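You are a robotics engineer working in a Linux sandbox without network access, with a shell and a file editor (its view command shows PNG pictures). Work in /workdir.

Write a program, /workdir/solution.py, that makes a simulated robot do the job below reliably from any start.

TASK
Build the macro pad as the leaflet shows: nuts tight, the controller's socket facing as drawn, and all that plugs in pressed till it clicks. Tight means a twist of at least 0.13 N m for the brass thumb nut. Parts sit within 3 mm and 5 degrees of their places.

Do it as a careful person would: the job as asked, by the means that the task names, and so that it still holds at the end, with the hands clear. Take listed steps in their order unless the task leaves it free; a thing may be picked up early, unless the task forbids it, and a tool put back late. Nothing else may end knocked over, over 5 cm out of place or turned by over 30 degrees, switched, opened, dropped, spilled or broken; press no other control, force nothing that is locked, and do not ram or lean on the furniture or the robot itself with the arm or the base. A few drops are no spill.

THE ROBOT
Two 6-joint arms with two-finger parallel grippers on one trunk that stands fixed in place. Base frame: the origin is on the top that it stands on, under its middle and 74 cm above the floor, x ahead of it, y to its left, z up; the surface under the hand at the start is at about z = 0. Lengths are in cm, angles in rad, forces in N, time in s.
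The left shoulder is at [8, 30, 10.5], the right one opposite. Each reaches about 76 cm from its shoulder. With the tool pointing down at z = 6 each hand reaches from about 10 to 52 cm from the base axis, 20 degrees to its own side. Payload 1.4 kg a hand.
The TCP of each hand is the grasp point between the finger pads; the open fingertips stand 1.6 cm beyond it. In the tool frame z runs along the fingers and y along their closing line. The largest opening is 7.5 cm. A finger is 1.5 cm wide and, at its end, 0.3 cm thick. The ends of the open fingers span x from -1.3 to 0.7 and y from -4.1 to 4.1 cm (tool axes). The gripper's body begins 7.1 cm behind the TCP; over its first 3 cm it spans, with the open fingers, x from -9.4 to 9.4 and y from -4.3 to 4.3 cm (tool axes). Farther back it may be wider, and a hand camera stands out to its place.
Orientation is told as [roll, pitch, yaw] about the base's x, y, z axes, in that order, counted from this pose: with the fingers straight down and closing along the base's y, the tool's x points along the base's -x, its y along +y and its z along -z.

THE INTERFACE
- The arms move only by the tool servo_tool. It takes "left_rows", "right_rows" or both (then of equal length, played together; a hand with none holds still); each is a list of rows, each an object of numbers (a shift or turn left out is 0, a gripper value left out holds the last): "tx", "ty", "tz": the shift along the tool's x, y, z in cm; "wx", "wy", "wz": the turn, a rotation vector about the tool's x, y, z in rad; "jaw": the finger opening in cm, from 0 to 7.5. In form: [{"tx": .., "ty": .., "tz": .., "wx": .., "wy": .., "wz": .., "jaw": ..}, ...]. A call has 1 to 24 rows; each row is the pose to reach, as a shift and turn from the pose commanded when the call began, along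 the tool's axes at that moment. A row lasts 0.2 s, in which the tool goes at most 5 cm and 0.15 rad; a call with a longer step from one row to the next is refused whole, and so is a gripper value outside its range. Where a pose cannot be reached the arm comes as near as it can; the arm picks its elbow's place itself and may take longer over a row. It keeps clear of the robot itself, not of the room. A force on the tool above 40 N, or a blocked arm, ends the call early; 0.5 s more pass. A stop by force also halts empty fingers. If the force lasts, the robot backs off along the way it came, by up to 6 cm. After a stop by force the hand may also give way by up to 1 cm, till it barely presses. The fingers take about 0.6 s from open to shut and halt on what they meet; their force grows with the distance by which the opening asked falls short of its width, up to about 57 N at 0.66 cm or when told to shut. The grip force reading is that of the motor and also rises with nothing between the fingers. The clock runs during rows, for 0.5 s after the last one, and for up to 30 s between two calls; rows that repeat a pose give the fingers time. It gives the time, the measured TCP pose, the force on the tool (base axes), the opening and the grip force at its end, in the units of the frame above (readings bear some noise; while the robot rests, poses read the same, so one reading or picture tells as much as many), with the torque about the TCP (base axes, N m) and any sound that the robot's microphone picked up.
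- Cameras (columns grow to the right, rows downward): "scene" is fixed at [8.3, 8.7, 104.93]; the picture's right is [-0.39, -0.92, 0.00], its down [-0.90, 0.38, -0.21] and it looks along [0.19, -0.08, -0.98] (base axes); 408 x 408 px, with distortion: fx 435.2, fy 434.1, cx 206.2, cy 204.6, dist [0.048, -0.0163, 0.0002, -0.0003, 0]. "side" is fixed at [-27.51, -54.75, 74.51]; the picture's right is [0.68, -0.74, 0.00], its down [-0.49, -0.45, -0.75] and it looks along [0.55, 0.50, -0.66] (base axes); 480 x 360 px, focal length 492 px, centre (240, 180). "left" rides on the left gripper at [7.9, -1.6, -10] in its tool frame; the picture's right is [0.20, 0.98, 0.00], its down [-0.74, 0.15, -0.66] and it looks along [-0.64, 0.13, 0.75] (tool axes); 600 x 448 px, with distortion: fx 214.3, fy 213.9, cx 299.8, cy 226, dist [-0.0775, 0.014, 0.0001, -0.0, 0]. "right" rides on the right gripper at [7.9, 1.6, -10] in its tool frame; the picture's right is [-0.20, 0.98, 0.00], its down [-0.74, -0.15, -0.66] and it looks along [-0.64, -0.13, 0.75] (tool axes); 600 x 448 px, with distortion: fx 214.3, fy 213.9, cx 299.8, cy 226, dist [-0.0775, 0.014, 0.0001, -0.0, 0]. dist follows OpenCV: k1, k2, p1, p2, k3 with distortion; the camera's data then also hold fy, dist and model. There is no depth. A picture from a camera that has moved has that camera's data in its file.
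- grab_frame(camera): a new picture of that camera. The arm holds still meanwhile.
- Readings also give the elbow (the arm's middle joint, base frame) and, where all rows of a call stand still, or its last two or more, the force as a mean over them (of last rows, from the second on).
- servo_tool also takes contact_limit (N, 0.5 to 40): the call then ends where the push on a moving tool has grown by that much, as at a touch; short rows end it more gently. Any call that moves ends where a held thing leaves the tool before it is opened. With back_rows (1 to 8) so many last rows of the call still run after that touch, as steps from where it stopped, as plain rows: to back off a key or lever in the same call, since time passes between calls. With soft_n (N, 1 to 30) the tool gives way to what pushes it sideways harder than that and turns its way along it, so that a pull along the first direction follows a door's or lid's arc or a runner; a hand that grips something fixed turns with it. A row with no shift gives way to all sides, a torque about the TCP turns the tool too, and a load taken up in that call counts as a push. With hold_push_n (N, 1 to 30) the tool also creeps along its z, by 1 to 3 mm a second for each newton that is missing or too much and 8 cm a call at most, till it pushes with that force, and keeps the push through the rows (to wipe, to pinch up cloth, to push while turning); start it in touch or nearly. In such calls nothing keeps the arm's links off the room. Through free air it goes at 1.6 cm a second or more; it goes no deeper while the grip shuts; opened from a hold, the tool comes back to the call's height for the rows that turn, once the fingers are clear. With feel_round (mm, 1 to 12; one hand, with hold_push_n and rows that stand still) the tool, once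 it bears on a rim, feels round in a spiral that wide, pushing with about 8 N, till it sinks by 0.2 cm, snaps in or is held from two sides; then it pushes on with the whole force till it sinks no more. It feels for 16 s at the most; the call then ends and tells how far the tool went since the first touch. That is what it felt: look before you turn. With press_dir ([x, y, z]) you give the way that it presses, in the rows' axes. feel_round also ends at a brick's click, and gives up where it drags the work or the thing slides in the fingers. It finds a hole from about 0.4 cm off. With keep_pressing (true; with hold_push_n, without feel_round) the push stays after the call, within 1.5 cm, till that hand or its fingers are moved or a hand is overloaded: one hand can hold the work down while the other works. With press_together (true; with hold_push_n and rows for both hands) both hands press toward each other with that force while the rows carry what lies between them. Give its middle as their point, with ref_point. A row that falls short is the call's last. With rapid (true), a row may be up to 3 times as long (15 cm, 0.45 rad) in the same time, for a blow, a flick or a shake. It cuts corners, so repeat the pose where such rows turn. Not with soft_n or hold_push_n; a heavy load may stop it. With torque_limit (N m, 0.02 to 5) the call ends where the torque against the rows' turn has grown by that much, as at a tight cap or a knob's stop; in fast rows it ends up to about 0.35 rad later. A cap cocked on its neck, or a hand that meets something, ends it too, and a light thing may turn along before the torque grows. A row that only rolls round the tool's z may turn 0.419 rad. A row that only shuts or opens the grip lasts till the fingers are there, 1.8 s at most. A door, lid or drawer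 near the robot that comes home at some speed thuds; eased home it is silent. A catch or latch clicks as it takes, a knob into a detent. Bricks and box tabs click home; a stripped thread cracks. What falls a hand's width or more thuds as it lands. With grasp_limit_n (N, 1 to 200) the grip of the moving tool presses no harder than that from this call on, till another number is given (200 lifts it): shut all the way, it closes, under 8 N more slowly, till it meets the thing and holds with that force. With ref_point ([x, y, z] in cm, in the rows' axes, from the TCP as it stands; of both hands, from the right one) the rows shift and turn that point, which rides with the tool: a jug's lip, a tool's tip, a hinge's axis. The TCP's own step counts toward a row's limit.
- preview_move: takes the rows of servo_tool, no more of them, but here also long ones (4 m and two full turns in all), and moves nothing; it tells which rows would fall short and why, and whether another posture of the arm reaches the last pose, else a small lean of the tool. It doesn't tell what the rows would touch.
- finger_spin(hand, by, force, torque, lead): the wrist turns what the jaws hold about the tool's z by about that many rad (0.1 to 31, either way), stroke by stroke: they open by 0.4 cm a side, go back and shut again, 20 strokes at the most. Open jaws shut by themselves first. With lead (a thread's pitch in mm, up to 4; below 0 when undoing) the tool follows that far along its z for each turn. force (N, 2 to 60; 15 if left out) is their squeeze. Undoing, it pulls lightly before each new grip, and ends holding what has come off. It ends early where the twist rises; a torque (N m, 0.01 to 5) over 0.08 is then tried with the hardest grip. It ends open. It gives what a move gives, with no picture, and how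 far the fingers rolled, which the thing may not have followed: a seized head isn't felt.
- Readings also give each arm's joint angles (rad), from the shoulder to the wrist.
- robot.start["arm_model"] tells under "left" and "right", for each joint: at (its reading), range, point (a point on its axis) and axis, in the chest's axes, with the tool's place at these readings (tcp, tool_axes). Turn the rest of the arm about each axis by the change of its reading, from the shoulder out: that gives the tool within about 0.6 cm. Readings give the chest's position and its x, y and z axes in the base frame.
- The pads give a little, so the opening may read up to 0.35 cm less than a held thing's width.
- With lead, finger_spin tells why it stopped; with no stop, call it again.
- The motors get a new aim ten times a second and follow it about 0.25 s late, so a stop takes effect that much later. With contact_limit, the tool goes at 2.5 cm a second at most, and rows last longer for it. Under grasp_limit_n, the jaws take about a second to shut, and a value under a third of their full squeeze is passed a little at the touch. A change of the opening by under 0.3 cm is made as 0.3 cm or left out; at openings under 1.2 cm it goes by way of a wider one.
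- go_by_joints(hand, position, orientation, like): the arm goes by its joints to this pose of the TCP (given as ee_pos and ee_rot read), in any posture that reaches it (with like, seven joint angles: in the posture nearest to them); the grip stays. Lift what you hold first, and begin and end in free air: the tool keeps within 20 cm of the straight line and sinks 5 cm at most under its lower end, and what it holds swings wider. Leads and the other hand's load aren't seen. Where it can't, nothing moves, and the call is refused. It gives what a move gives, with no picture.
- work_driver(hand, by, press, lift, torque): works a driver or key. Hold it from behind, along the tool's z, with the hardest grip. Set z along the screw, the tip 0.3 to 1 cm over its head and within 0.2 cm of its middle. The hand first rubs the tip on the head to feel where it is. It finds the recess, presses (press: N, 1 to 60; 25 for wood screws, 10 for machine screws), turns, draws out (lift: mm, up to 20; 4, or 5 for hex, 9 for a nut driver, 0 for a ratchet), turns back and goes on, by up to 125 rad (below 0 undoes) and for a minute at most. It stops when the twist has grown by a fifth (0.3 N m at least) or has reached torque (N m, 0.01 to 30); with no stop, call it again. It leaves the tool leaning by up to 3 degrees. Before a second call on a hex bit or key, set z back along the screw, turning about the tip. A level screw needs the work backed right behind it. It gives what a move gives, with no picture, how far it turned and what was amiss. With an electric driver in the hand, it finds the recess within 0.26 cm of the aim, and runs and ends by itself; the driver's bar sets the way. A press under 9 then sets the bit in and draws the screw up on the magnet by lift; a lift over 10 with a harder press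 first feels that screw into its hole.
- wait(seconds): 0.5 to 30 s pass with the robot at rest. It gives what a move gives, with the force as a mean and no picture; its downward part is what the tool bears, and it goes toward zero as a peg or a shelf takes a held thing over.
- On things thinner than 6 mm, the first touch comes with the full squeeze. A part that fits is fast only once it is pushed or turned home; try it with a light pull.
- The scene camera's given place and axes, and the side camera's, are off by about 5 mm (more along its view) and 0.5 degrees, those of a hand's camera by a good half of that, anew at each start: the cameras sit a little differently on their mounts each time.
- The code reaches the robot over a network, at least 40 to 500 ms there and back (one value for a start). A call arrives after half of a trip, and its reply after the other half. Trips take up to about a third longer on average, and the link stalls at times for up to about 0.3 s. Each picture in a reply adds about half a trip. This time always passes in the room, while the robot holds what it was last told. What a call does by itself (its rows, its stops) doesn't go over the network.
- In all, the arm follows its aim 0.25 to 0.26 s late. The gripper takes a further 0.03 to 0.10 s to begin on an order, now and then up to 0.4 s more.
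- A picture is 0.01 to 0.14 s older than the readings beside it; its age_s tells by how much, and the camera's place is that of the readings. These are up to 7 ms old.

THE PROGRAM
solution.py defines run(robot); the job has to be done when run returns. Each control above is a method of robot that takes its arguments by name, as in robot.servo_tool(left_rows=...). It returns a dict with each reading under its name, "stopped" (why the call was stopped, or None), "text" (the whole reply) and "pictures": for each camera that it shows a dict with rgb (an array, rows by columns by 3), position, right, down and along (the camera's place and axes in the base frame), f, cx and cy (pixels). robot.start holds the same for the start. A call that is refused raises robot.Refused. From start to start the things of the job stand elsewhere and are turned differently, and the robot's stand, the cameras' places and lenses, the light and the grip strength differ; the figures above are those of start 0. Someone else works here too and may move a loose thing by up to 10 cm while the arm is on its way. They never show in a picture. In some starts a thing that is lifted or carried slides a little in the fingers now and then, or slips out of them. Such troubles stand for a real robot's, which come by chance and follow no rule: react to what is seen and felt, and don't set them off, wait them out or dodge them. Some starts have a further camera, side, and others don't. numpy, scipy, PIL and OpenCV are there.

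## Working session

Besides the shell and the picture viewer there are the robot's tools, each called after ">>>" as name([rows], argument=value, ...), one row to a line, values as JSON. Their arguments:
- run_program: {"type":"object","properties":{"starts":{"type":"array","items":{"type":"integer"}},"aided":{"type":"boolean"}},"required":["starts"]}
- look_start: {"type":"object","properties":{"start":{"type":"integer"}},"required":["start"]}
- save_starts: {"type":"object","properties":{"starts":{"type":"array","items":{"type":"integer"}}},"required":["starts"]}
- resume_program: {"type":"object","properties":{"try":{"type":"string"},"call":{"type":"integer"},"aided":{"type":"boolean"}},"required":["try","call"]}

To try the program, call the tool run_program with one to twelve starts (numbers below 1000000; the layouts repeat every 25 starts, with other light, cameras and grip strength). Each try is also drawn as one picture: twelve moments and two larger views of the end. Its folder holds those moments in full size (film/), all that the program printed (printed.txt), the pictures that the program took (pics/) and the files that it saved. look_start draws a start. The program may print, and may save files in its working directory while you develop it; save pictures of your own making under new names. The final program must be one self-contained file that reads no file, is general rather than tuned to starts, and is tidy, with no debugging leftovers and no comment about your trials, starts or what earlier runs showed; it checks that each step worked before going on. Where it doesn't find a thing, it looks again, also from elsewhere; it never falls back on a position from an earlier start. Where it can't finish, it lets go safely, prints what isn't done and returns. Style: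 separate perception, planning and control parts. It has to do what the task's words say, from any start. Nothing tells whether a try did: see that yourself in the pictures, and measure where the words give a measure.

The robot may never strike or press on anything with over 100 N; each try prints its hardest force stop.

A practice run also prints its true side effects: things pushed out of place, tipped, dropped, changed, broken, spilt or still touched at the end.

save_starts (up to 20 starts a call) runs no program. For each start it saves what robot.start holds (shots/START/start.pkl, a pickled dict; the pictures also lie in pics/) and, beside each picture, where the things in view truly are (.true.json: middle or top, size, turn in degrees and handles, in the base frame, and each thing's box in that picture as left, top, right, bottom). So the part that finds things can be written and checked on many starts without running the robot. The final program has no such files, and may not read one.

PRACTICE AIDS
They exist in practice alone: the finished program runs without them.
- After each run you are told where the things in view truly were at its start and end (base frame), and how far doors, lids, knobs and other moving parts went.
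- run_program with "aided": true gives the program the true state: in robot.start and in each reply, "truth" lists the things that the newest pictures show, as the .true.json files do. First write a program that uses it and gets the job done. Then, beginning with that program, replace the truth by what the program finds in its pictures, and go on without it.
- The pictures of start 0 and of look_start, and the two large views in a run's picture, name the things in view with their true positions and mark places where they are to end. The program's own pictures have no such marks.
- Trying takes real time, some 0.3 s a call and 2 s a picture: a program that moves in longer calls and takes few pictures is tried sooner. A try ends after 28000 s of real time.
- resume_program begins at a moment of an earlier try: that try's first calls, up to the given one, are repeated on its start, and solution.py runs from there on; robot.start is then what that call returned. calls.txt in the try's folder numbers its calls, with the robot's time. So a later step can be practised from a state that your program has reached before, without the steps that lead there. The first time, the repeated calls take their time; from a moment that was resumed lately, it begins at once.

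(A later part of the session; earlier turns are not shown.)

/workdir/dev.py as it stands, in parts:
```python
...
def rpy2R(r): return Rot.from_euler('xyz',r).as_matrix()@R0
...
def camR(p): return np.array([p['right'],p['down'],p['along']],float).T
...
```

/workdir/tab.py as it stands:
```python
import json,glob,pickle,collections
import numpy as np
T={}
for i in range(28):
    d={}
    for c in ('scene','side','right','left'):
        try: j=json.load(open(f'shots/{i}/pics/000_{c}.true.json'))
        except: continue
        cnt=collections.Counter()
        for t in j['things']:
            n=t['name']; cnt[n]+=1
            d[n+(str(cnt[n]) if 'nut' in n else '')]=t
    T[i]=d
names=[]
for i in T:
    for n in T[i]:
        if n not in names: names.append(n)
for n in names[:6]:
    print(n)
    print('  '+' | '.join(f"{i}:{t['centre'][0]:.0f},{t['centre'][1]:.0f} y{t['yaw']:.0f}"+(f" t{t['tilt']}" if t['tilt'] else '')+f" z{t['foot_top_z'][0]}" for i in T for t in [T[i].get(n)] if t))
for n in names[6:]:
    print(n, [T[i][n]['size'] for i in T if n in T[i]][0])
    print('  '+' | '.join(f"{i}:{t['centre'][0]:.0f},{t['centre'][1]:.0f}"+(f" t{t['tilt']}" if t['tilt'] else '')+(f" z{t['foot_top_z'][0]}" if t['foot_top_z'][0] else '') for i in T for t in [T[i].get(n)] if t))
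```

View /workdir/v/a.png

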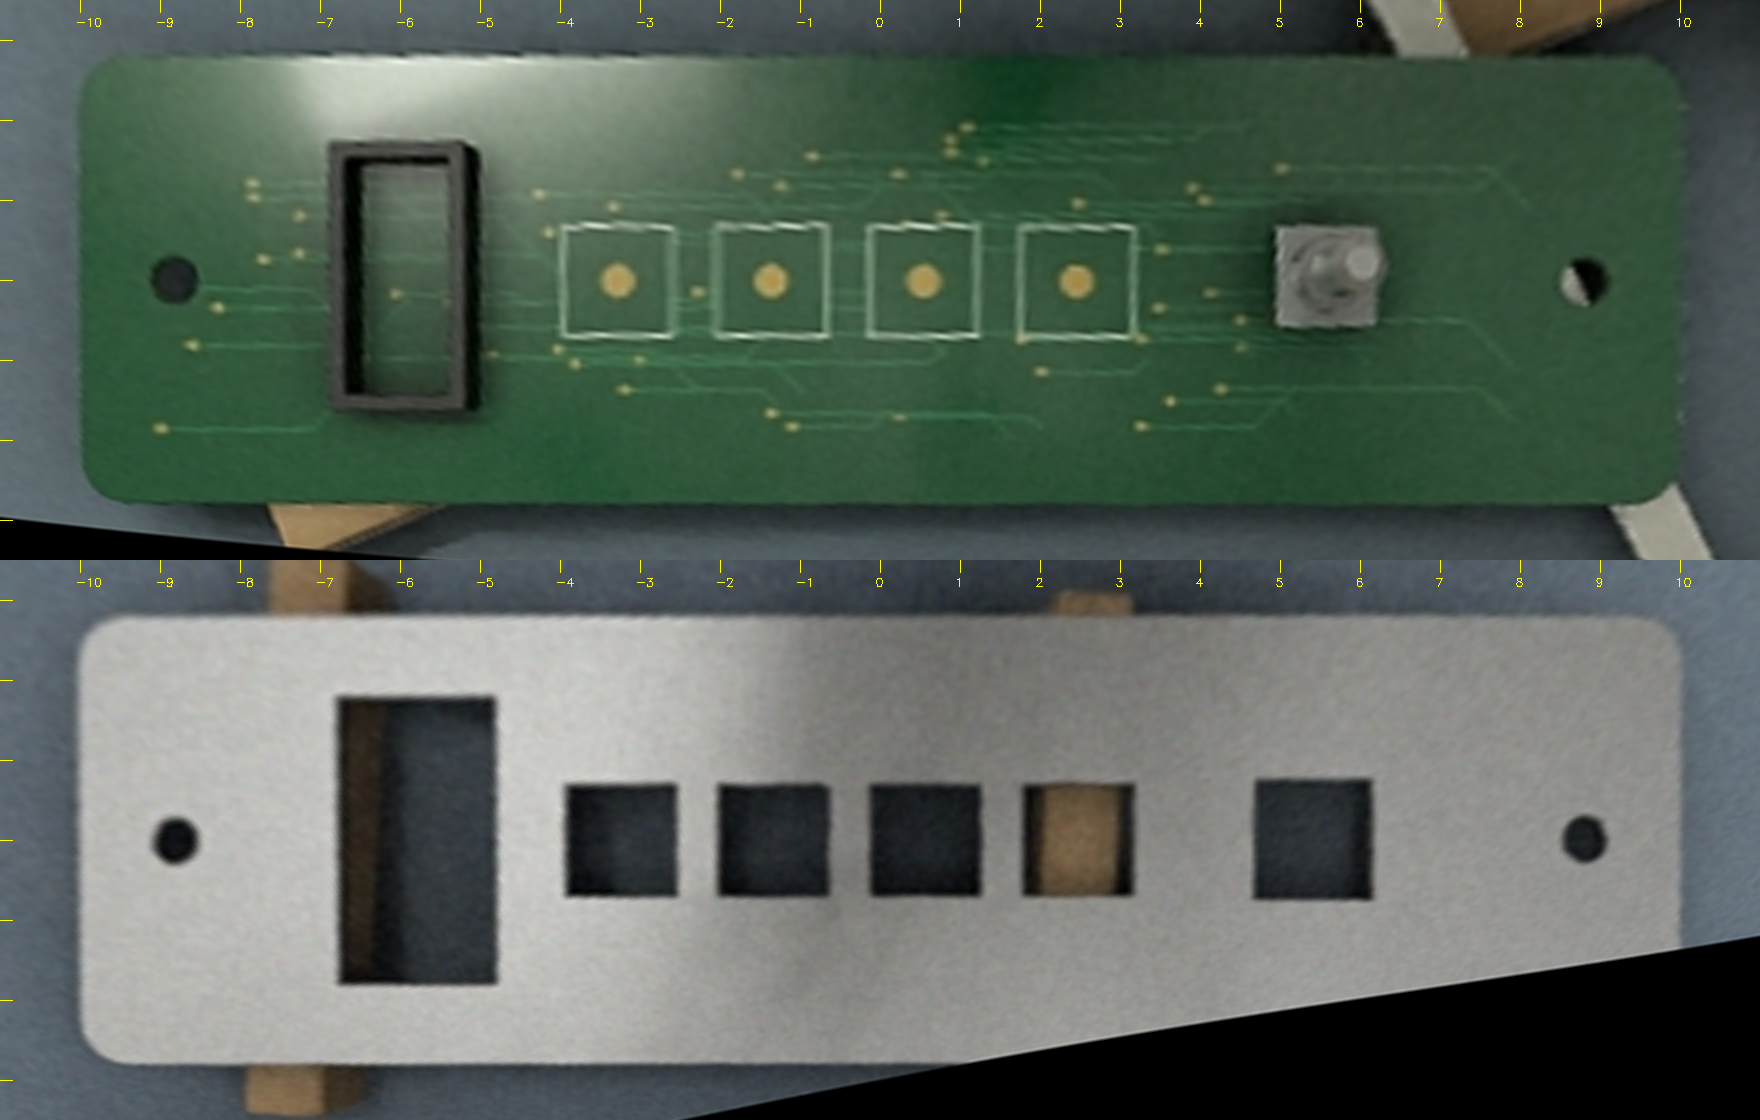

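```bash
cd /workdir; mkdir -p src
cat > src/10_geometry.py <<'E'
# ================================================================ geometry

UP = np.array([0.0, 0.0, 1.0])
TOOL_DOWN = np.diag([-1.0, 1.0, -1.0])


def unit(v):
    return v / np.maximum(np.linalg.norm(v, axis=-1, keepdims=True), 1e-12)


def rotation(vector):
    return cv2.Rodrigues(np.asarray(vector, float))[0]


def turn_vector(matrix):
    return Rotation.from_matrix(matrix[:3, :3]).as_rotvec()


def pose(rot=np.eye(3), shift=(0, 0, 0)):
    out = np.eye(4)
    out[:3, :3], out[:3, 3] = rot, shift
    return out


def shifted(x=0.0, y=0.0, z=0.0):
    return pose(shift=(x, y, z))


def flat_pose(x=0.0, y=0.0, z=0.0, yaw=0.0):
    return pose(rotation(UP * yaw), (x, y, z))


def twisted(twist):
    """The pose given by a shift and a rotation vector."""
    return pose(rotation(twist[3:]), twist[:3])


def twist_of(frame):
    return np.r_[frame[:3, 3], turn_vector(frame)]


def inverse(frame):
    return pose(frame[:3, :3].T, -frame[:3, :3].T @ frame[:3, 3])


def carry(frame, points):
    return np.asarray(points, float) @ frame[:3, :3].T + frame[:3, 3]


def yaw_of(frame):
    return math.atan2(frame[1, 0], frame[0, 0])


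def tilt_of(frame):
    return math.acos(np.clip(frame[2, 2], -1, 1))


def wrapped(angle, period=2 * math.pi):
    return (angle + period / 2) % period - period / 2


def tool_pose(position, yaw=0.0, pitch=0.0):
    return pose(rotation(UP * yaw) @ rotation([0, pitch, 0]) @ TOOL_DOWN, position)


def blend(start, end, share):
    """The pose a share of the way from one pose to another."""
    turn = rotation(share * turn_vector(start[:3, :3].T @ end[:3, :3]))
    return pose(start[:3, :3] @ turn, start[:3, 3] + share * (end[:3, 3] - start[:3, 3]))


E
cat > src/00_head.py <<'E'
"""Builds the macro pad of the leaflet.  Lengths are in cm, angles in rad."""
import math

import cv2
import numpy as np
from scipy.spatial.transform import Rotation

E
cat > build.sh <<'E'
#!/bin/bash
cd /workdir; cat src/*.py > lib.py; python3 -c "import lib"
E
chmod +x build.sh; ./build.sh
cat > study2.py <<'E'
# true camera poses from the flat plates, compared with the readings
from dev import *
from lib import *
from scipy.optimize import least_squares
def rect(cx,l,w,r=0,step=.4,inward=False):
    P=[];T=[]
    for s,(a,b) in enumerate(((l,w),(w,l),(l,w),(w,l))):
        n=np.array([np.sin(s*np.pi/2),-np.cos(s*np.pi/2),0]); t=np.array([-n[1],n[0],0])
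        for u in np.linspace(-a/2+r+.15,a/2-r-.15,max(2,int(a/step))): P.append(n*b/2+t*u+[cx,0,0]);T.append(t)
    return np.array(P),np.array(T)
def cat(*a): return np.vstack([x[0] for x in a]),np.vstack([x[1] for x in a])
out=rect(0,20,5.6,.6)
M={'macro pad base':(out,.5),'cork sheet':(out,1.4),'white spacer':(out,1.4),'orange top frame':(out,1.5),
   'macro pad switch plate':(cat(out,rect(-5.8,2,3.6),*[rect(c,1.4,1.4) for c in(-3.25,-1.35,.55,2.45)],rect(5.4,1.5,1.5)),1.5),'green circuit board':(out,1.45)}
def truth(start):
    return {t['name']:flat_pose(*t['centre'][:2],M[t['name']][1],np.radians(t['yaw'])) for t in json.load(open(f'shots/{start}/pics/000_scene.true.json'))['things'] if t['name'] in M and t['tilt']<=1}
def campose(p): return pose(Rot.from_matrix(camR(p)).as_matrix(),p['position'])
def pr(p,T,X):
    Xc=carry(inverse(T),X); z=np.maximum(Xc[:,2:],.1); n=Xc[:,:2]/z; r2=(n*n).sum(1,keepdims=True); k=p['dist']
    uv=n*(1+k[0]*r2+k[1]*r2*r2)*[p['f'],p['fy']]+[p['cx'],p['cy']]
    return uv,(Xc[:,2]>2)&(uv>4).all(1)&(uv<[595,443]).all(1)&(r2[:,0]<4)
def samp(im,q): return cv2.remap(im,q[...,0].astype(np.float32),q[...,1].astype(np.float32),cv2.INTER_CUBIC,borderMode=cv2.BORDER_REPLICATE)
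def gmask(hand):
    m=np.zeros((448,600),np.uint8)
    poly=np.array([(243,200),(258,260),(260,315),(385,335),(385,280),(355,180),(372,182),(420,230),(485,280),(450,350),(420,448),(200,448),(145,345),(195,255)])
    if hand=='left': poly=poly*[-1,1]+[600,0]
    cv2.fillPoly(m,[poly],1); return cv2.dilate(m,np.ones((15,15)))
def solve(p,hand,objs,T0=None):
    X=np.vstack([carry(T,M[n][0][0]) for n,T in objs.items()]); D=np.vstack([M[n][0][1]@T[:3,:3].T for n,T in objs.items()])
    im=cv2.GaussianBlur(p['rgb'].astype(np.float32),(0,0),.7); gm=gmask(hand)
    T=campose(p) if T0 is None else T0
    def vis(T):
        uv,ok=pr(p,T,X); ii=np.clip(uv,0,[599,447]).astype(int); ok&=(gm[ii[:,1],ii[:,0]]==0)&(np.linalg.norm(X-T[:3,3],axis=1)<45)
        t=unit(pr(p,T,X+D*.01)[0]-uv); return uv,ok,np.c_[t[:,1],-t[:,0]]
    if T0 is None:
        uv,ok,n=vis(T); b=cv2.GaussianBlur(im,(0,0),2); gx,gy=cv2.Sobel(b,-1,1,0)/8,cv2.Sobel(b,-1,0,1)/8
        def sc(T):
            u,o=pr(p,T,X[ok]); ii=np.clip(u,0,[599,447]).astype(int)
            g=np.linalg.norm(gx[ii[:,1],ii[:,0]]*n[ok,:1]+gy[ii[:,1],ii[:,0]]*n[ok,1:],axis=1)-np.linalg.norm(gx[ii[:,1],ii[:,0]]*n[ok,1:]-gy[ii[:,1],ii[:,0]]*n[ok,:1],axis=1); return (np.clip(g,-5,6)*o).sum()
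        rng=np.random.default_rng(0); piv=shifted(0,0,12)
        pop=rng.normal(size=(3000,6))*[.6,.6,.5,.04,.04,.05]
        for it in range(8):
            s=np.array([sc(T@piv@twisted(x)@inverse(piv)) for x in pop]); e=pop[np.argsort(-s)[:25]]
            pop=np.vstack([e,e[rng.integers(0,25,400)]+rng.normal(size=(400,6))*np.array([.25,.25,.3,.015,.015,.02])*.75**it])
        T=T@piv@twisted(e[0])@inverse(piv)
    for r in (5,3,2,2):
        uv,ok,n=vis(T); s=np.arange(-r,r+.01,.1); q=uv[ok,None]+n[ok,None]*s[None,:,None]
        v=samp(im,q); g=np.linalg.norm(v[:,6:]-v[:,:-6],axis=2); k=g.argmax(1)+3; tg=q[np.arange(len(k)),k]
        res=least_squares(lambda x:((pr(p,T@twisted(x),X[ok])[0]-tg)*n[ok]).sum(1),np.zeros(6),loss='cauchy',f_scale=.4); T=T@twisted(res.x)
    ids=np.concatenate([[n_]*len(M[n_][0][0]) for n_ in objs]); loc=np.vstack([M[n_][0][0] for n_ in objs])
    return T,np.median(np.abs(res.fun)),(ids[ok],loc[ok],tg,n[ok])
def bundle(views,objs):
    names=list(objs); Ts=[];obs=[]
    for p,h in views:
        T,m,o=solve(p,h,objs); Ts.append(T); obs.append(o)
    o0=dict(objs)
    for rep in range(2):
        def f(x):
            O={n:pose(shift=x[6*j:6*j+3])@objs[n]@pose(rotation(x[6*j+3:6*j+6])) for j,n in enumerate(names)}; r=[]
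            for i,(p,h) in enumerate(views):
                ids,loc,tg,n=obs[i]; X=np.zeros_like(loc)
                for nm in names: X[ids==nm]=carry(O[nm],loc[ids==nm])
                r.append(((pr(p,Ts[i]@twisted(x[6*len(names)+6*i:][:6]),X)[0]-tg)*n).sum(1))
            for nm in names:
                d=twist_of(inverse(o0[nm])@O[nm]); soft=nm[0]=='g'
                r.append(d/np.array([.1,.1,.3 if soft or 'base' in nm else .01,*([.05]*2 if soft else [.0005]*2),.02]))
            f.O=O; return np.concatenate(r)
        res=least_squares(f,np.zeros(6*len(names)+6*len(views)),loss='soft_l1',f_scale=.4,x_scale='jac',max_nfev=12); f(res.x); objs=f.O
        Ts=[T@twisted(res.x[6*len(names)+6*i:][:6]) for i,T in enumerate(Ts)]; meds=[]
        for i,(p,h) in enumerate(views): Ts[i],m,obs[i]=solve(p,h,objs,Ts[i]); meds.append(m)
    return Ts,meds,objs
if __name__=='__main__':
    import sys
    run,start=sys.argv[1],int(sys.argv[2])
    L=pickle.load(open(f'runs/{run}/log.pkl','rb')); np.set_printoptions(precision=2,suppress=True,linewidth=200)
    Ts,meds,objs=bundle([(r['pictures'][r['hand']],r['hand']) for r in L],truth(start))
    for n,T in objs.items(): print(n,twist_of(T))
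    for i,r in enumerate(L):
        h=r['hand']; C=campose(r['pictures'][h]); W=pose(rpy2R(r[h+'_ee_rot']),r[h+'_ee_pos']); E=inverse(W)@Ts[i]@inverse(C)@W; e=twist_of(E)
        print(i,h[0],f'{meds[i]:.2f}',np.array(r[h+'_joint angles'])[[0,1,3,4,5,6]],'tool',e[:3],np.degrees(e[3:]),'world',W[:3,:3]@e[:3],np.degrees(W[:3,:3]@e[3:]))
    pickle.dump((Ts,meds,objs),open(f'runs/{run}/true.pkl','wb'))
E
time python3 study2.py 005_start0 0
```

```text
macro pad base [16.62 -5.41  0.89  0.    0.    0.08]
cork sheet [39.57 -8.01  1.4   0.   -0.   -1.57]
green circuit board [ 28.84 -26.58   1.46  -0.01  -0.01  -0.4 ]
white spacer [ 39.06 -31.59   1.39  -0.    -0.    -1.51]
macro pad switch plate [24.51 13.    1.53  0.   -0.   -1.52]
orange top frame [39.58 15.49  1.5  -0.01  0.01 -1.57]
0 r 0.22 [ 0.01 -0.02  2.02  1.14  1.57  0.4 ] tool [ 0.33 -0.29  0.18] [ 1.34 -0.8  -5.47] world [-0.42 -0.14 -0.18] [-1.53 -0.23  5.47]
1 r 0.22 [ 0.02 -0.02  2.07  1.1   1.57  0.41] tool [ 0.28 -0.37  0.16] [ 1.35 -0.79 -5.17] world [-0.4  -0.24 -0.16] [-1.54 -0.22  5.17]
2 r 0.33 [-0.06  0.18  1.84  1.11  1.57  0.34] tool [ 0.15 -0.07  0.75] [ 0.28 -2.04 -5.89] world [-0.15 -0.   -0.76] [-1.11 -1.77  5.88]
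3 r 0.17 [-0.12  0.39  1.57  1.17  1.57  0.28] tool [ 0.37 -0.17  0.1 ] [ 1.35 -0.49 -5.45] world [-0.41 -0.02 -0.1 ] [-1.5   0.09  5.44]
4 r 0.20 [ 0.41  0.17  1.87  1.11  1.56 -0.76] tool [-0.08 -0.38  0.08] [ 1.48  1.48 -5.19] world [ 0.38 -0.07 -0.09] [-1.91 -0.8   5.2 ]
5 r 0.20 [0.51 0.39 1.67 1.08 1.57 0.01] tool [-0.06 -0.43  0.15] [ 2.06  0.22 -5.14] world [ 0.26 -0.35 -0.15] [-1.9  -0.82  5.14]
6 r 0.29 [ 0.52 -0.04  2.22  0.46  1.57  0.02] tool [ 0.12 -0.43  0.26] [ 1.71  0.07 -5.55] world [ 0.22 -0.36 -0.29] [-3.65 -1.94  4.08]
7 r 0.22 [ 0.63  0.07  2.08  0.94  1.08 -1.45] tool [ 0.27 -0.59  0.37] [ 0.01  2.66 -5.27] world [ 0.54  0.24 -0.45] [-1.06 -3.52  4.62]
8 r 0.22 [ 0.52 -0.06  2.14  1.03  2.06  1.5 ] tool [ 0.27 -0.4  -0.04] [-0.57 -1.95 -5.51] world [-0.47  0.   -0.09] [-2.79  0.7   5.12]
9 r 0.19 [ 0.83  0.13  2.01  1.01  1.58 -0.41] tool [-0.09 -0.66  0.22] [ 2.24  1.21 -5.14] world [ 0.66 -0.13 -0.22] [-1.88 -1.7   5.15]
10 r 0.21 [ 0.68 -0.28  2.41  0.58  1.31 -0.52] tool [ 0.13 -0.5   0.47] [ 1.82  1.36 -5.66] world [ 0.51 -0.05 -0.48] [-2.64 -3.65  4.11]
11 r 0.22 [ 0.76  1.    0.66  1.48  1.57 -0.04] tool [-0.12 -0.4   0.31] [ 2.39  0.37 -5.16] world [ 0.37 -0.19 -0.31] [-1.95 -1.51  5.14]
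12 r 0.19 [ 0.75  0.43  1.67  0.56  1.55 -0.04] tool [ 0.12 -0.34  0.44] [ 2.13  0.71 -5.69] world [ 0.31 -0.16 -0.45] [-3.69 -2.78  4.  ]
13 r 0.20 [0.43 1.01 0.61 1.51 1.57 0.42] tool [ 0.14 -0.09  0.18] [ 2.38 -0.16 -5.33] world [-0.14 -0.09 -0.18] [-2.44 -0.21  5.3 ]
14 r 0.22 [ 1.27  0.44  1.56  1.15  1.56 -0.38] tool [-0.21 -0.72  0.55] [ 2.05  1.92 -5.32] world [ 0.7   0.26 -0.56] [-1.7  -2.16  5.35]
15 r 0.29 [ 1.13 -0.03  2.15  0.6   1.33 -0.47] tool [ 0.23 -0.62  0.66] [ 1.85  1.99 -5.76] world [ 0.61  0.15 -0.69] [-1.65 -4.48  4.22]
16 r 0.22 [1.   0.06 2.03 1.05 1.57 0.92] tool [-0.17 -0.29  0.51] [ 1.84 -1.89 -5.48] world [ 0.19 -0.28 -0.51] [-1.65 -2.04  5.48]
17 r 0.13 [-0.08  0.7   1.12  1.3   1.58 -0.07] tool [ 0.25 -0.21  0.03] [ 1.62 -0.07 -5.13] world [-0.26 -0.21 -0.03] [-1.68 -0.01  5.11]
18 l 0.23 [0.48 0.29 1.8  1.06 1.57 0.47] tool [ 0.09 -0.31 -0.44] [ 1.88 -1.7  -1.94] world [-0.09 -0.31  0.44] [-1.88 -1.69  1.95]
19 l 0.23 [ 0.81  0.14  1.99  1.03  1.57 -0.71] tool [-0.43 -0.44 -0.31] [-0.7  -2.36 -1.94] world [-0.41 -0.45  0.31] [-2.31 -0.83  1.95]
20 l 0.19 [0.28 0.83 0.95 1.36 1.57 0.28] tool [ 0.09 -0.13 -0.55] [ 1.35 -2.88 -2.09] world [-0.09 -0.13  0.55] [-1.36 -2.89  2.08]
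21 l 0.30 [0.59 0.13 2.05 0.46 1.61 0.08] tool [ 0.03 -0.32 -0.84] [ 1.15 -2.11 -1.87] world [-0.53 -0.06  0.73] [-2.68 -0.92  1.11]
22 l 0.28 [1.28 0.1  2.04 1.01 1.57 0.38] tool [ 0.1  -0.93 -0.2 ] [ 0.9  -1.85 -1.65] world [-0.79 -0.5   0.19] [-2.01 -0.45  1.64]
23 l 0.32 [ 1.41 -0.3   2.4   0.59  1.8   0.46] tool [ 0.12 -0.83 -0.5 ] [ 0.93 -1.49 -2.05] world [-0.86 -0.24  0.38] [-2.28  0.49  1.36]
real	0m45.617s
user	0m50.270s
sys	0m0.310s
```

```bash
cd /workdir; cat > study3.py <<'E'
from dev import *
from lib import *
from study2 import campose
import sys
np.set_printoptions(precision=2,suppress=True,linewidth=200)
run,start=sys.argv[1],int(sys.argv[2])
L=pickle.load(open(f'runs/{run}/log.pkl','rb')); Ts,meds,objs=pickle.load(open(f'runs/{run}/true.pkl','rb'))
S=pickle.load(open(f'shots/{start}/start.pkl','rb'))
J=[0,1,3,4,5,6]
def chain(h,q):
    m=S['arm_model'][h]; T=shifted(0,0,10.5); ax=[];pt=[]
    for j,qq in zip(J,q):
        a=unit(np.array(m['axis'][j])); p=np.array(m['point'][j]); ax.append(T[:3,:3]@a); pt.append(carry(T,p))
        R=rotation(a*(qq-m['at'][j])); T=T@pose(R,p-R@p)
    return T@pose(Rot.from_matrix(np.array(m['tool_axes']).T).as_matrix(),m['tcp']),np.array(ax),np.array(pt)
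for h in ('right','left'):
    rows=[];ys=[];G=[];ids=[]
    for i,r in enumerate(L):
        if r['hand']!=h or meds[i]>.325: continue
        q=np.array(r[h+'_joint angles'])[J]; F,ax,pt=chain(h,q); W=pose(rpy2R(r[h+'_ee_rot']),r[h+'_ee_pos']); C=campose(r['pictures'][h])
        e=twist_of(inverse(W)@Ts[i]@inverse(C)@W); R=W[:3,:3]
        if i<3 or i==18: print('fk err',twist_of(inverse(W)@F)*[1,1,1,57,57,57],'cam',twist_of(inverse(W)@C))
        Jm=np.vstack([(np.cross(ax,W[:3,3]-pt)@R).T,(ax@R).T])
        coms=[((pt[1]+pt[2])/2,1.0),((pt[2]+pt[3])/2,1.0),(pt[4],.5),(carry(W,[4,0,-10]),.9)]
        tau=np.array([sum(np.cross(c-pt[j],[0,0,-m*9.8e-2])@ax[j] for k,(c,m) in enumerate(coms) if j<=[1,2,4,5][k]) for j in range(6)])
        rows.append((Jm,tau)); ys.append(e); ids.append(i)
    w=1/np.array([.05,.05,.05,.003,.003,.003])
    for name in ('off','off+mount','off+mount+grav'):
        A=[np.hstack([Jm]+([np.eye(6)] if 'mount' in name else [])+([Jm*tau] if 'grav' in name else [])) for Jm,tau in rows]
        sg=np.r_[[.05]*6,[.3]*3+[.005]*3,[.01]*6][:A[0].shape[1]]
        M=np.vstack([a*w[:,None] for a in A]+[np.diag(1/sg)]); y=np.r_[np.concatenate([e*w for e in ys]),0*sg]
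        x=np.linalg.lstsq(M,y,rcond=None)[0]; res=np.array([e-a@x for a,e in zip(A,ys)])*[1,1,1,57.3,57.3,57.3]
        print(h,name,'off',np.degrees(x[:6]),'mount',x[6:9],np.degrees(x[9:12]),'grav deg/Nm',np.degrees(x[12:]),'rms',res.std(0))
    print(np.c_[ids,res])
E
python3 study3.py 005_start0 0
```

```text
fk err [ 0.02 -0.04  0.02  0.11  0.12 -0.  ] cam [  7.76   1.69 -10.04  -0.51  -0.63   1.69]
fk err [ 0.02 -0.   -0.03 -0.01  0.05 -0.  ] cam [  7.77   1.67 -10.03  -0.51  -0.63   1.69]
right off off [ 1.02  0.32  0.21 -0.35  2.08 -4.45] mount [] [] grav deg/Nm [] rms [0.2  0.18 0.2  0.44 0.38 0.25]
right off+mount off [ 1.17  0.16 -0.09 -0.33  1.99 -4.23] mount [ 0.23 -0.15  0.19] [ 0.16  0.51 -0.02] grav deg/Nm [] rms [0.18 0.16 0.18 0.4  0.42 0.25]
right off+mount+grav off [ 1.16  0.25 -2.52 -0.38  1.97 -4.23] mount [ 0.25 -0.15  0.22] [ 0.17  0.56 -0.02] grav deg/Nm [ 0.   -0.01  0.54 -0.36  0.13  0.02] rms [0.17 0.16 0.16 0.41 0.41 0.25]
[[ 0.    0.3   0.23 -0.08 -0.57 -0.32 -0.05]
 [ 1.    0.27  0.15 -0.09 -0.54 -0.27  0.25]
 [ 3.    0.27  0.17 -0.17 -0.65 -0.21 -0.04]
 [ 4.   -0.13  0.28 -0.05 -0.28 -0.19  0.23]
 [ 5.   -0.06 -0.03 -0.05 -0.09  0.03  0.27]
 [ 6.    0.   -0.03 -0.08  0.11 -0.19 -0.28]
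 [ 7.   -0.06 -0.02 -0.05 -0.08  0.22  0.13]
 [ 8.    0.13 -0.15 -0.26 -0.15 -0.49 -0.33]
 [ 9.   -0.07 -0.02  0.11  0.13  0.23  0.27]
 [10.   -0.11  0.1   0.1   0.4   0.01 -0.33]
 [11.   -0.19 -0.26  0.08  0.25  0.07  0.26]
 [12.   -0.05 -0.19  0.07  0.53  0.31 -0.4 ]
 [13.   -0.13  0.02 -0.11  0.54  0.41  0.09]
 [14.   -0.19 -0.26  0.39 -0.05  0.93  0.1 ]
 [15.    0.06 -0.14  0.24  0.38  0.74 -0.43]
 [16.   -0.26  0.12  0.15  0.65 -0.64 -0.06]
 [17.    0.21  0.03 -0.19 -0.52 -0.45  0.28]]
fk err [-0.04  0.04  0.    0.   -0.06 -0.11] cam [  7.87  -1.55 -10.08  -0.6   -0.49   1.3 ]
left off off [ 0.19 -2.12  1.51 -1.48 -0.78  2.04] mount [] [] grav deg/Nm [] rms [0.17 0.33 0.19 0.38 0.36 0.19]
left off+mount off [-0.32 -1.02  1.31 -1.87 -1.36  1.54] mount [ 0.14 -0.13 -0.52] [-0.48 -0.81 -0.  ] grav deg/Nm [] rms [0.16 0.27 0.14 0.33 0.44 0.15]
left off+mount+grav off [-0.35 -1.26  3.14 -1.69 -1.36  1.5 ] mount [ 0.36 -0.15 -0.41] [-0.45 -0.37 -0.  ] grav deg/Nm [-0.    0.02 -0.49  0.77  1.   -0.  ] rms [0.16 0.26 0.1  0.35 0.46 0.16]
[[18.    0.01  0.22 -0.    0.5   0.03 -0.1 ]
 [19.   -0.31 -0.09 -0.04 -0.33  0.73 -0.09]
 [20.    0.24  0.36  0.08  0.13 -0.85 -0.23]
 [21.    0.08  0.13 -0.18  0.3  -0.07  0.  ]
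 [22.   -0.01 -0.38  0.13 -0.42  0.02  0.21]
 [23.    0.01 -0.25  0.   -0.34  0.    0.2 ]]
```

```bash
cd /workdir; cat >> study3.py <<'E'
    prev=np.array(S[h+'_joint angles'])[J]
    for (Jm,tau),e,i in zip(rows,ys,ids):
        q=np.array(L[i][h+'_joint angles'])[J]; prev=np.array(L[i-1][h+'_joint angles'])[J]
        d=np.linalg.solve(Jm,e-np.r_[0,0,0,0,0,0]); print(i,np.degrees(d),'q',q,'dq',np.sign(q-prev).astype(int),'tau',tau[1:5])
E
python3 study3.py 005_start0 0 | grep tau
```

```text
0 [ 1.52 -0.7   0.96 -0.48  1.55 -3.95] q [ 0.01 -0.02  2.02  1.14  1.57  0.4 ] dq [-1 -1  1 -1 -1  1] tau [ 3.97  4.11 -0.49  0.29]
1 [ 1.3  -0.65  0.87 -0.4   1.56 -3.87] q [ 0.02 -0.02  2.07  1.1   1.57  0.41] dq [ 1 -1  1 -1 -1  1] tau [ 3.91  4.08 -0.49  0.3 ]
3 [ 1.17 -0.7   1.13 -0.53  1.45 -4.28] q [-0.12  0.39  1.57  1.17  1.57  0.28] dq [-1  1 -1  1  1 -1] tau [ 6.98  4.15 -0.5   0.21]
4 [ 1.26  0.24  0.18 -0.36  2.09 -3.93] q [ 0.41  0.17  1.87  1.11  1.56 -0.76] dq [ 1 -1  1 -1 -1 -1] tau [ 5.47  4.23 -0.35 -0.51]
5 [ 0.89  0.41 -0.19  0.01  2.06 -4.25] q [0.51 0.39 1.67 1.08 1.57 0.01] dq [ 1  1 -1 -1  1  1] tau [ 6.85  4.01 -0.55  0.01]
6 [ 1.02  0.36  0.32 -0.57  2.19 -4.65] q [ 0.52 -0.04  2.22  0.46  1.57  0.02] dq [ 1 -1  1 -1  1  1] tau [4.39 4.65 0.28 0.01]
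7 [ 1.41  0.63 -0.04 -0.99  2.73 -3.84] q [ 0.63  0.07  2.08  0.94  1.08 -1.45] dq [ 1  1 -1  1 -1 -1] tau [ 5.17  4.66  0.22 -0.37]
8 [ 1.88 -0.23  0.75 -0.32  1.98 -3.75] q [ 0.52 -0.06  2.14  1.03  2.06  1.5 ] dq [-1 -1  1  1  1  1] tau [4.29 4.73 0.2  0.37]
9 [ 1.03  0.81 -0.16 -0.43  2.54 -4.12] q [ 0.83  0.13  2.01  1.01  1.58 -0.41] dq [ 1  1 -1 -1 -1 -1] tau [ 4.92  3.96 -0.49 -0.3 ]
10 [ 1.75  0.72  0.42 -1.27  2.98 -4.08] q [ 0.68 -0.28  2.41  0.58  1.31 -0.52] dq [-1 -1  1 -1 -1 -1] tau [ 2.69  4.74  0.28 -0.18]
11 [ 0.82  1.   -1.15  0.41  2.42 -4.35] q [ 0.76  1.    0.66  1.48  1.57 -0.04] dq [ 1  1 -1  1  1  1] tau [10.41  4.11 -0.53 -0.02]
12 [ 1.04  0.96 -0.54  0.18  2.64 -4.79] q [ 0.75  0.43  1.67  0.56  1.55 -0.04] dq [-1 -1  1 -1 -1  1] tau [ 7.9   4.78  0.27 -0.01]
13 [ 1.16  1.88 -3.2   2.15  2.26 -4.16] q [0.43 1.01 0.61 1.51 1.57 0.42] dq [-1  1 -1  1  1  1] tau [10.51  4.15 -0.46  0.31]
14 [ 0.84  1.9  -1.13  0.24  2.61 -4.49] q [ 1.27  0.44  1.56  1.15  1.56 -0.38] dq [ 1 -1  1 -1 -1 -1] tau [ 7.28  4.1  -0.51 -0.27]
15 [ 1.32  1.45 -0.17 -0.59  3.1  -4.76] q [ 1.13 -0.03  2.15  0.6   1.33 -0.47] dq [-1 -1  1 -1 -1 -1] tau [ 4.51  4.76  0.27 -0.17]
16 [ 1.46  0.93 -0.13 -0.49  2.62 -4.03] q [1.   0.06 2.03 1.05 1.57 0.92] dq [-1  1 -1  1  1  1] tau [ 4.68  4.26 -0.26  0.59]
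17 [ 0.81 -0.95  1.67 -0.89  1.62 -4.32] q [-0.08  0.7   1.12  1.3   1.58 -0.07] dq [-1  1 -1  1  1 -1] tau [ 9.03  4.17 -0.52 -0.05]
18 [-0.13 -2.43  1.82 -1.75 -0.9   1.81] q [0.48 0.29 1.8  1.06 1.57 0.47] dq [ 1 -1  1 -1  1  1] tau [ 6.16  4.05 -0.47  0.34]
19 [ 0.4  -2.02  1.12 -1.35 -1.02  2.34] q [ 0.81  0.14  1.99  1.03  1.57 -0.71] dq [ 1 -1  1 -1  0 -1] tau [ 5.11  4.09 -0.38 -0.48]
20 [-0.19 -4.63  6.48 -4.99 -0.51  1.9 ] q [0.28 0.83 0.95 1.36 1.57 0.28] dq [-1  1 -1  1  1  1] tau [ 9.71  4.19 -0.51  0.2 ]
21 [-0.13 -3.08  2.44 -1.56 -1.04  1.68] q [0.59 0.13 2.05 0.46 1.61 0.08] dq [ 1 -1  1 -1  1 -1] tau [5.61 4.66 0.28 0.03]
22 [ 1.48 -1.62  0.98 -1.41 -0.16  3.12] q [1.28 0.1  2.04 1.01 1.57 0.38] dq [ 1 -1 -1  1 -1  1] tau [ 4.69  3.95 -0.5   0.27]
23 [ 1.94 -1.77  0.74 -0.35  0.66  3.43] q [ 1.41 -0.3   2.4   0.59  1.8   0.46] dq [ 1 -1  1 -1  1  1] tau [2.59 4.78 0.29 0.17]
```

```bash
cd /workdir; python3 - <<'E'
s=open('study3.py').read()
s=s[:s.index("    w=1/np.array")]
s=s.replace("rows.append((Jm,tau));","""prev=np.array(L[i-1][h+'_joint angles'])[J]; dq=np.sign(q-prev)
        I=np.eye(3); Jb=np.vstack([np.hstack([R.T,(np.cross(I,W[:3,3]-pt[0])@R).T]),np.hstack([0*I,R.T])])
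        rows.append(dict(off=Jm,mount=np.eye(6),grav=Jm*tau,base=Jb,lash=Jm*dq,gain=Jm*(q-[0.5,.3,1.8,1,1.57,0])));""").replace("if i<3 or i==18: print","if 0: print")
s+='''    w=1/np.array([.05,.05,.05,.002,.002,.002])
    SG=dict(off=[.05]*6,mount=[.3]*3+[.005]*3,grav=[.005]*6,base=[.3]*3+[.02]*3,lash=[.005]*6,gain=[.01]*6)
    for name in ('off+mount+base','off+mount+base+lash','off+mount+base+lash+grav','off+mount+base+lash+grav+gain'):
        ks=name.split('+'); A=[np.hstack([r[k] for k in ks]) for r in rows]; sg=np.concatenate([SG[k] for k in ks])
        M=np.vstack([a*w[:,None] for a in A]+[np.diag(1/sg)]); y=np.r_[np.concatenate([e*w for e in ys]),0*sg]
        x=np.linalg.lstsq(M,y,rcond=None)[0]; res=np.array([e-a@x for a,e in zip(A,ys)])*[1,1,1,57.3,57.3,57.3]
        print(h,name,'rms',res.std(0))
        for n,k in enumerate(ks): print('    ',k,x[6*n:6*n+6]*([1,1,1,57.3,57.3,57.3] if k in('mount','base') else 57.3))
'''
open('study3.py','w').write(s)
E
python3 study3.py 005_start0 0 | head -34
```

```text
right off+mount+base rms [0.03 0.06 0.03 0.19 0.19 0.14]
     off [ 0.34  0.81  0.3  -0.18  1.58 -4.87]
     mount [ 0.12 -0.1  -0.04 -0.09  0.21 -0.04]
     base [ 0.04  0.49 -0.23 -0.13 -1.2   0.06]
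right off+mount+base+lash rms [0.03 0.04 0.03 0.19 0.19 0.1 ]
     off [ 0.31  0.81  0.34 -0.24  1.6  -4.9 ]
     mount [ 0.11 -0.09 -0.04 -0.12  0.25 -0.04]
     base [ 0.02  0.49 -0.21 -0.13 -1.19  0.05]
     lash [-0.08  0.02  0.04  0.05  0.03 -0.01]
right off+mount+base+lash+grav rms [0.03 0.05 0.03 0.16 0.16 0.1 ]
     off [ 0.32  0.2  -0.26  0.04  1.6  -4.88]
     mount [ 0.11 -0.1  -0.03 -0.1   0.33 -0.04]
     base [ 0.06  0.52 -0.38 -0.11 -1.19  0.05]
     lash [-0.08 -0.03  0.01  0.01  0.01 -0.02]
     grav [ 0.    0.05  0.12 -0.01  0.25  0.  ]
right off+mount+base+lash+grav+gain rms [0.03 0.05 0.03 0.15 0.14 0.08]
     off [ 0.33  0.13 -0.14 -0.03  1.59 -4.87]
     mount [ 0.1  -0.11  0.   -0.08  0.26 -0.04]
     base [ 0.12  0.55 -0.3  -0.09 -1.2   0.05]
     lash [-0.08 -0.03 -0.02 -0.06  0.02  0.02]
     grav [-0.    0.05  0.15  0.2   0.23  0.  ]
     gain [ 0.14 -0.03 -0.07  0.32 -0.32 -0.1 ]
left off+mount+base rms [0.06 0.05 0.02 0.17 0.31 0.15]
     off [-0.19  0.32  0.33 -2.01 -1.21  1.72]
     mount [-0.03  0.15 -0.54  0.06 -0.49 -0.02]
     base [-0.69  0.22 -0.06  0.04 -0.8   0.03]
left off+mount+base+lash rms [0.07 0.05 0.06 0.19 0.18 0.13]
     off [-0.12  0.35  0.14 -1.9  -1.13  1.79]
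     mount [ 0.    0.17 -0.5  -0.03 -0.48 -0.02]
     base [-0.69  0.23 -0.1  -0.15 -0.74  0.02]
     lash [ 0.03 -0.16 -0.1  -0.18  0.04 -0.01]
left off+mount+base+lash+grav rms [0.04 0.05 0.05 0.17 0.18 0.13]
     off [-0.06  0.94 -0.24 -2.03 -0.74  1.82]
     mount [ 0.    0.14 -0.36  0.06 -0.41 -0.02]
```

```bash
cd /workdir
cat > solution.py <<'E'
import sys; sys.path.insert(0,'/workdir')
from dev import *
from lib import *
np.set_printoptions(precision=2,suppress=True,linewidth=200)
def run(robot):
    h='right'
    def rd(r): return pose(rpy2R(r[h+'_ee_rot']),r[h+'_ee_pos'])
    cmd=tool_pose([28,-12,9],0.3)
    r=robot.go_by_joints(hand=h,position=[28,-12,9],orientation=[0,0,.3]); last=rd(r)
    log=[]
    def step(d=(0,0,0),w=(0,0,0),n=1,hold=0,**k):
        nonlocal cmd,last
        new=pose(rotation(w)@cmd[:3,:3],cmd[:3,3]+d); rows=[]
        for i in list(range(1,n+1))+[n]*hold:
            t=twist_of(inverse(cmd)@blend(cmd,new,i/n)); rows.append(dict(zip(('tx','ty','tz','wx','wy','wz'),map(float,t))))
        r=robot.servo_tool(right_rows=rows,**k); cmd=new; P=rd(r); log.append((cmd,r))
        print(np.array(d)*10,np.array(w)*1000,'moved',(P[:3,3]-last[:3,3])*10,'err mm',(P[:3,3]-cmd[:3,3])*10,(turn_vector(P[:3,:3]@cmd[:3,:3].T)*1000).round(),r[h+'_contact_force']); last=P
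    step(); step(hold=4)
    for ax in range(3):
        for s in (1,)*5+(-1,)*7: step(np.eye(3)[ax]*s*.07)
    for s in (1,)*4+(-1,)*5: step(w=(0,0,.006*s))
    for s in (-1,-1,-1,1,1,1): step((0,0,s),n=2)
    step((0,5,0),n=3); step(hold=3); step((0,-5,0),n=3); step(hold=3); step((5,0,0),n=3); step(hold=3); step((-5,0,0),n=3); step(hold=3)
    pickle.dump(log,open('steps.pkl','wb'))
    # finger pictures, seen by both cameras
    L=[]
    robot.go_by_joints(hand='right',position=[30,-3,12],orientation=[0,0,0])
    robot.go_by_joints(hand='left',position=[29,7,11],orientation=[0,0.0,-1.57])
    for jaw in (7.5,5.6,3.5,1.8,0):
        r=robot.servo_tool(right_rows=[{'jaw':jaw}]*3,left_rows=[{'jaw':jaw}]*3)
        r['pictures']={**robot.grab_frame(camera='right')['pictures'],**robot.grab_frame(camera='left')['pictures']}; L.append(r); print(r['right_width'],r['left_width'],r['stopped'])
    pickle.dump(L,open('log.pkl','wb'))
E
sed -i 's/position=\[29,7,11\]/position=[29,14,11]/' solution.py
```

```text
(no output)
```

>>> run_program(starts=[0])

```text
start 0: the program crashed; ended at 64 s after 64 calls; force stops 0; side effects: none; picture: runs/006_start0/film.png
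truly, at the start (base frame, cm): macro pad base middle [16.6, -5.4, 1.6], turned 5.0 degrees; cork sheet middle [39.6, -8.0, 1.3], turned -90.0 degrees; green circuit board middle [28.8, -26.6, 2.4], turned -23.0 degrees; white spacer middle [39.1, -31.6, 1.3], turned -87.0 degrees; macro pad switch plate middle [24.5, 13.0, 1.4], turned -87.0 degrees; orange top frame middle [39.6, 15.5, 1.4], turned -90.0 degrees; brass thumb nut middle [46.7, -38.0, 0.7], turned -114.0 degrees; brass thumb nut middle [30.6, 11.4, 0.7], turned 44.0 degrees; blue controller board middle [28.1, -15.5, 0.6], turned -151.0 degrees; small display middle [7.1, 9.0, 0.5], turned 38.0 degrees; red key switch middle [46.5, -28.1, 0.8], turned 164.0 degrees; yellow key switch middle [21.0, -17.4, 0.8], turned 162.0 degrees; green key switch middle [31.6, 3.0, 0.8], turned -57.0 degrees; blue key switch middle [33.3, -10.3, 0.8], turned -74.0 degrees; red keycap middle [17.5, 5.0, 0.6], turned 142.0 degrees; yellow keycap middle [33.3, -2.3, 0.6], turned 136.0 degrees
truly, at the end (base frame, cm): macro pad base middle [16.6, -5.4, 1.6], turned 5.0 degrees; cork sheet middle [39.6, -8.0, 1.3], turned -90.0 degrees; green circuit board middle [28.8, -26.6, 2.4], turned -23.0 degrees; white spacer middle [39.1, -31.6, 1.3], turned -87.0 degrees; macro pad switch plate middle [24.5, 13.0, 1.4], turned -87.0 degrees; orange top frame middle [39.6, 15.5, 1.4], turned -90.0 degrees; brass thumb nut middle [46.7, -38.0, 0.7], turned -114.0 degrees; brass thumb nut middle [30.6, 11.4, 0.7], turned 44.0 degrees; blue controller board middle [28.1, -15.5, 0.6], turned -151.0 degrees; small display middle [7.1, 9.0, 0.5], turned 38.0 degrees; red key switch middle [46.5, -28.1, 0.8], turned 164.0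 degrees; yellow key switch middle [21.0, -17.4, 0.8], turned 162.0 degrees; green key switch middle [31.6, 3.0, 0.8], turned -57.0 degrees; blue key switch middle [33.3, -10.3, 0.8], turned -74.0 degrees; red keycap middle [17.5, 5.0, 0.6], turned 142.0 degrees; yellow keycap middle [33.3, -2.3, 0.6], turned 136.0 degrees
-0.5 -0.4 -1.5] [-2.  5. -2.] [0.1, 1.0, -0.1]
[0 0 0] [ 0.  0. -6.] moved [-0.1 -0.1  0. ] err mm [-0.6 -0.5 -1.5] [-3.  4.  4.] [1.1, 0.7, 1.0]
[0 0 0] [ 0.  0. -6.] moved [-0.3  0.3  0.3] err mm [-0.9 -0.2 -1.2] [-4.  6.  5.] [-0.1, 0.3, 0.8]
[0 0 0] [ 0.  0. -6.] moved [ 0.3 -0.1  0.2] err mm [-0.6 -0.3 -1. ] [-1.  3.  7.] [1.2, 0.0, 0.6]
[0 0 0] [ 0.  0. -6.] moved [-0.3  0.   0. ] err mm [-0.9 -0.3 -1. ] [-3.  5.  9.] [-0.1, 0.2, -0.4]
[  0   0 -10] [0 0 0] moved [ 0.6  0.8 -6.8] err mm [-0.3  0.5  2.2] [ 2. -0.  7.] [0.1, -0.5, 0.5]
[  0   0 -10] [0 0 0] moved [ 0.2 -0.8 -9.3] err mm [-0.1 -0.3  2.9] [0. 0. 7.] [-1.1, -1.4, 0.1]
[  0   0 -10] [0 0 0] moved [ -0.3   0.3 -10.3] err mm [-0.4  0.   2.6] [2. 1. 5.] [0.6, 0.5, -0.3]
[ 0  0 10] [0 0 0] moved [-0.5  0.8  6.3] err mm [-0.9  0.8 -1.1] [-1.  4.  6.] [0.2, 0.8, -0.8]
[ 0  0 10] [0 0 0] moved [ 0.1 -1.2  8.5] err mm [-0.8 -0.4 -2.6] [-5.  8.  4.] [0.3, -0.3, 0.2]
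[ 0  0 10] [0 0 0] moved [ 0.4  0.4 10. ] err mm [-0.4  0.  -2.6] [-5.  8.  4.] [-0.3, 0.4, -0.8]
[ 0 50  0] [0 0 0] moved [ 0.1 50.2  1.8] err mm [-0.3  0.2 -0.8] [ 5. -2.  2.] [-1.3, -1.4, -0.5]
[0 0 0] [0 0 0] moved [0.5 0.  0.1] err mm [ 0.2  0.2 -0.7] [ 6. -1.  2.] [-1.2, -0.8, -0.1]
[  0 -50   0] [0 0 0] moved [ -1.7 -49.4   0.2] err mm [-1.5  0.8 -0.5] [-5. 10.  1.] [1.6, 1.7, 1.0]
[0 0 0] [0 0 0] moved [-0.2  0.  -0.2] err mm [-1.7  0.8 -0.7] [-6. 10. -1.] [1.1, 0.4, -0.6]
[50  0  0] [0 0 0] moved [51.6 -0.3  1.3] err mm [-0.1  0.5  0.6] [ 1. -4. -1.] [-3.6, -1.0, 0.1]
[0 0 0] [0 0 0] moved [0.5 0.4 0. ] err mm [0.4 0.9 0.6] [ 4. -6. -1.] [-1.5, 0.5, -0.4]
[-50   0   0] [0 0 0] moved [-49.2  -1.9  -2. ] err mm [ 1.2 -1.  -1.4] [-4.  6.  3.] [2.9, 1.4, 1.3]
[0 0 0] [0 0 0] moved [-0.4 -0.2 -0.4] err mm [ 0.8 -1.2 -1.8] [-7.  9.  2.] [0.3, 1.3, -0.2]
Traceback (most recent call last):
  File "solution.py", line 28, in run
    robot.go_by_joints(hand='left',position=[29,14,11],orientation=[0,0.0,-1.57])
    ~~~~~~~~~~~~~~~~~~^^^^^^^^^^^^^^^^^^^^^^^^^^^^^^^^^^^^^^^^^^^^^^^^^^^^^^^^^^^
Refused: it found no way there; nothing moved
```

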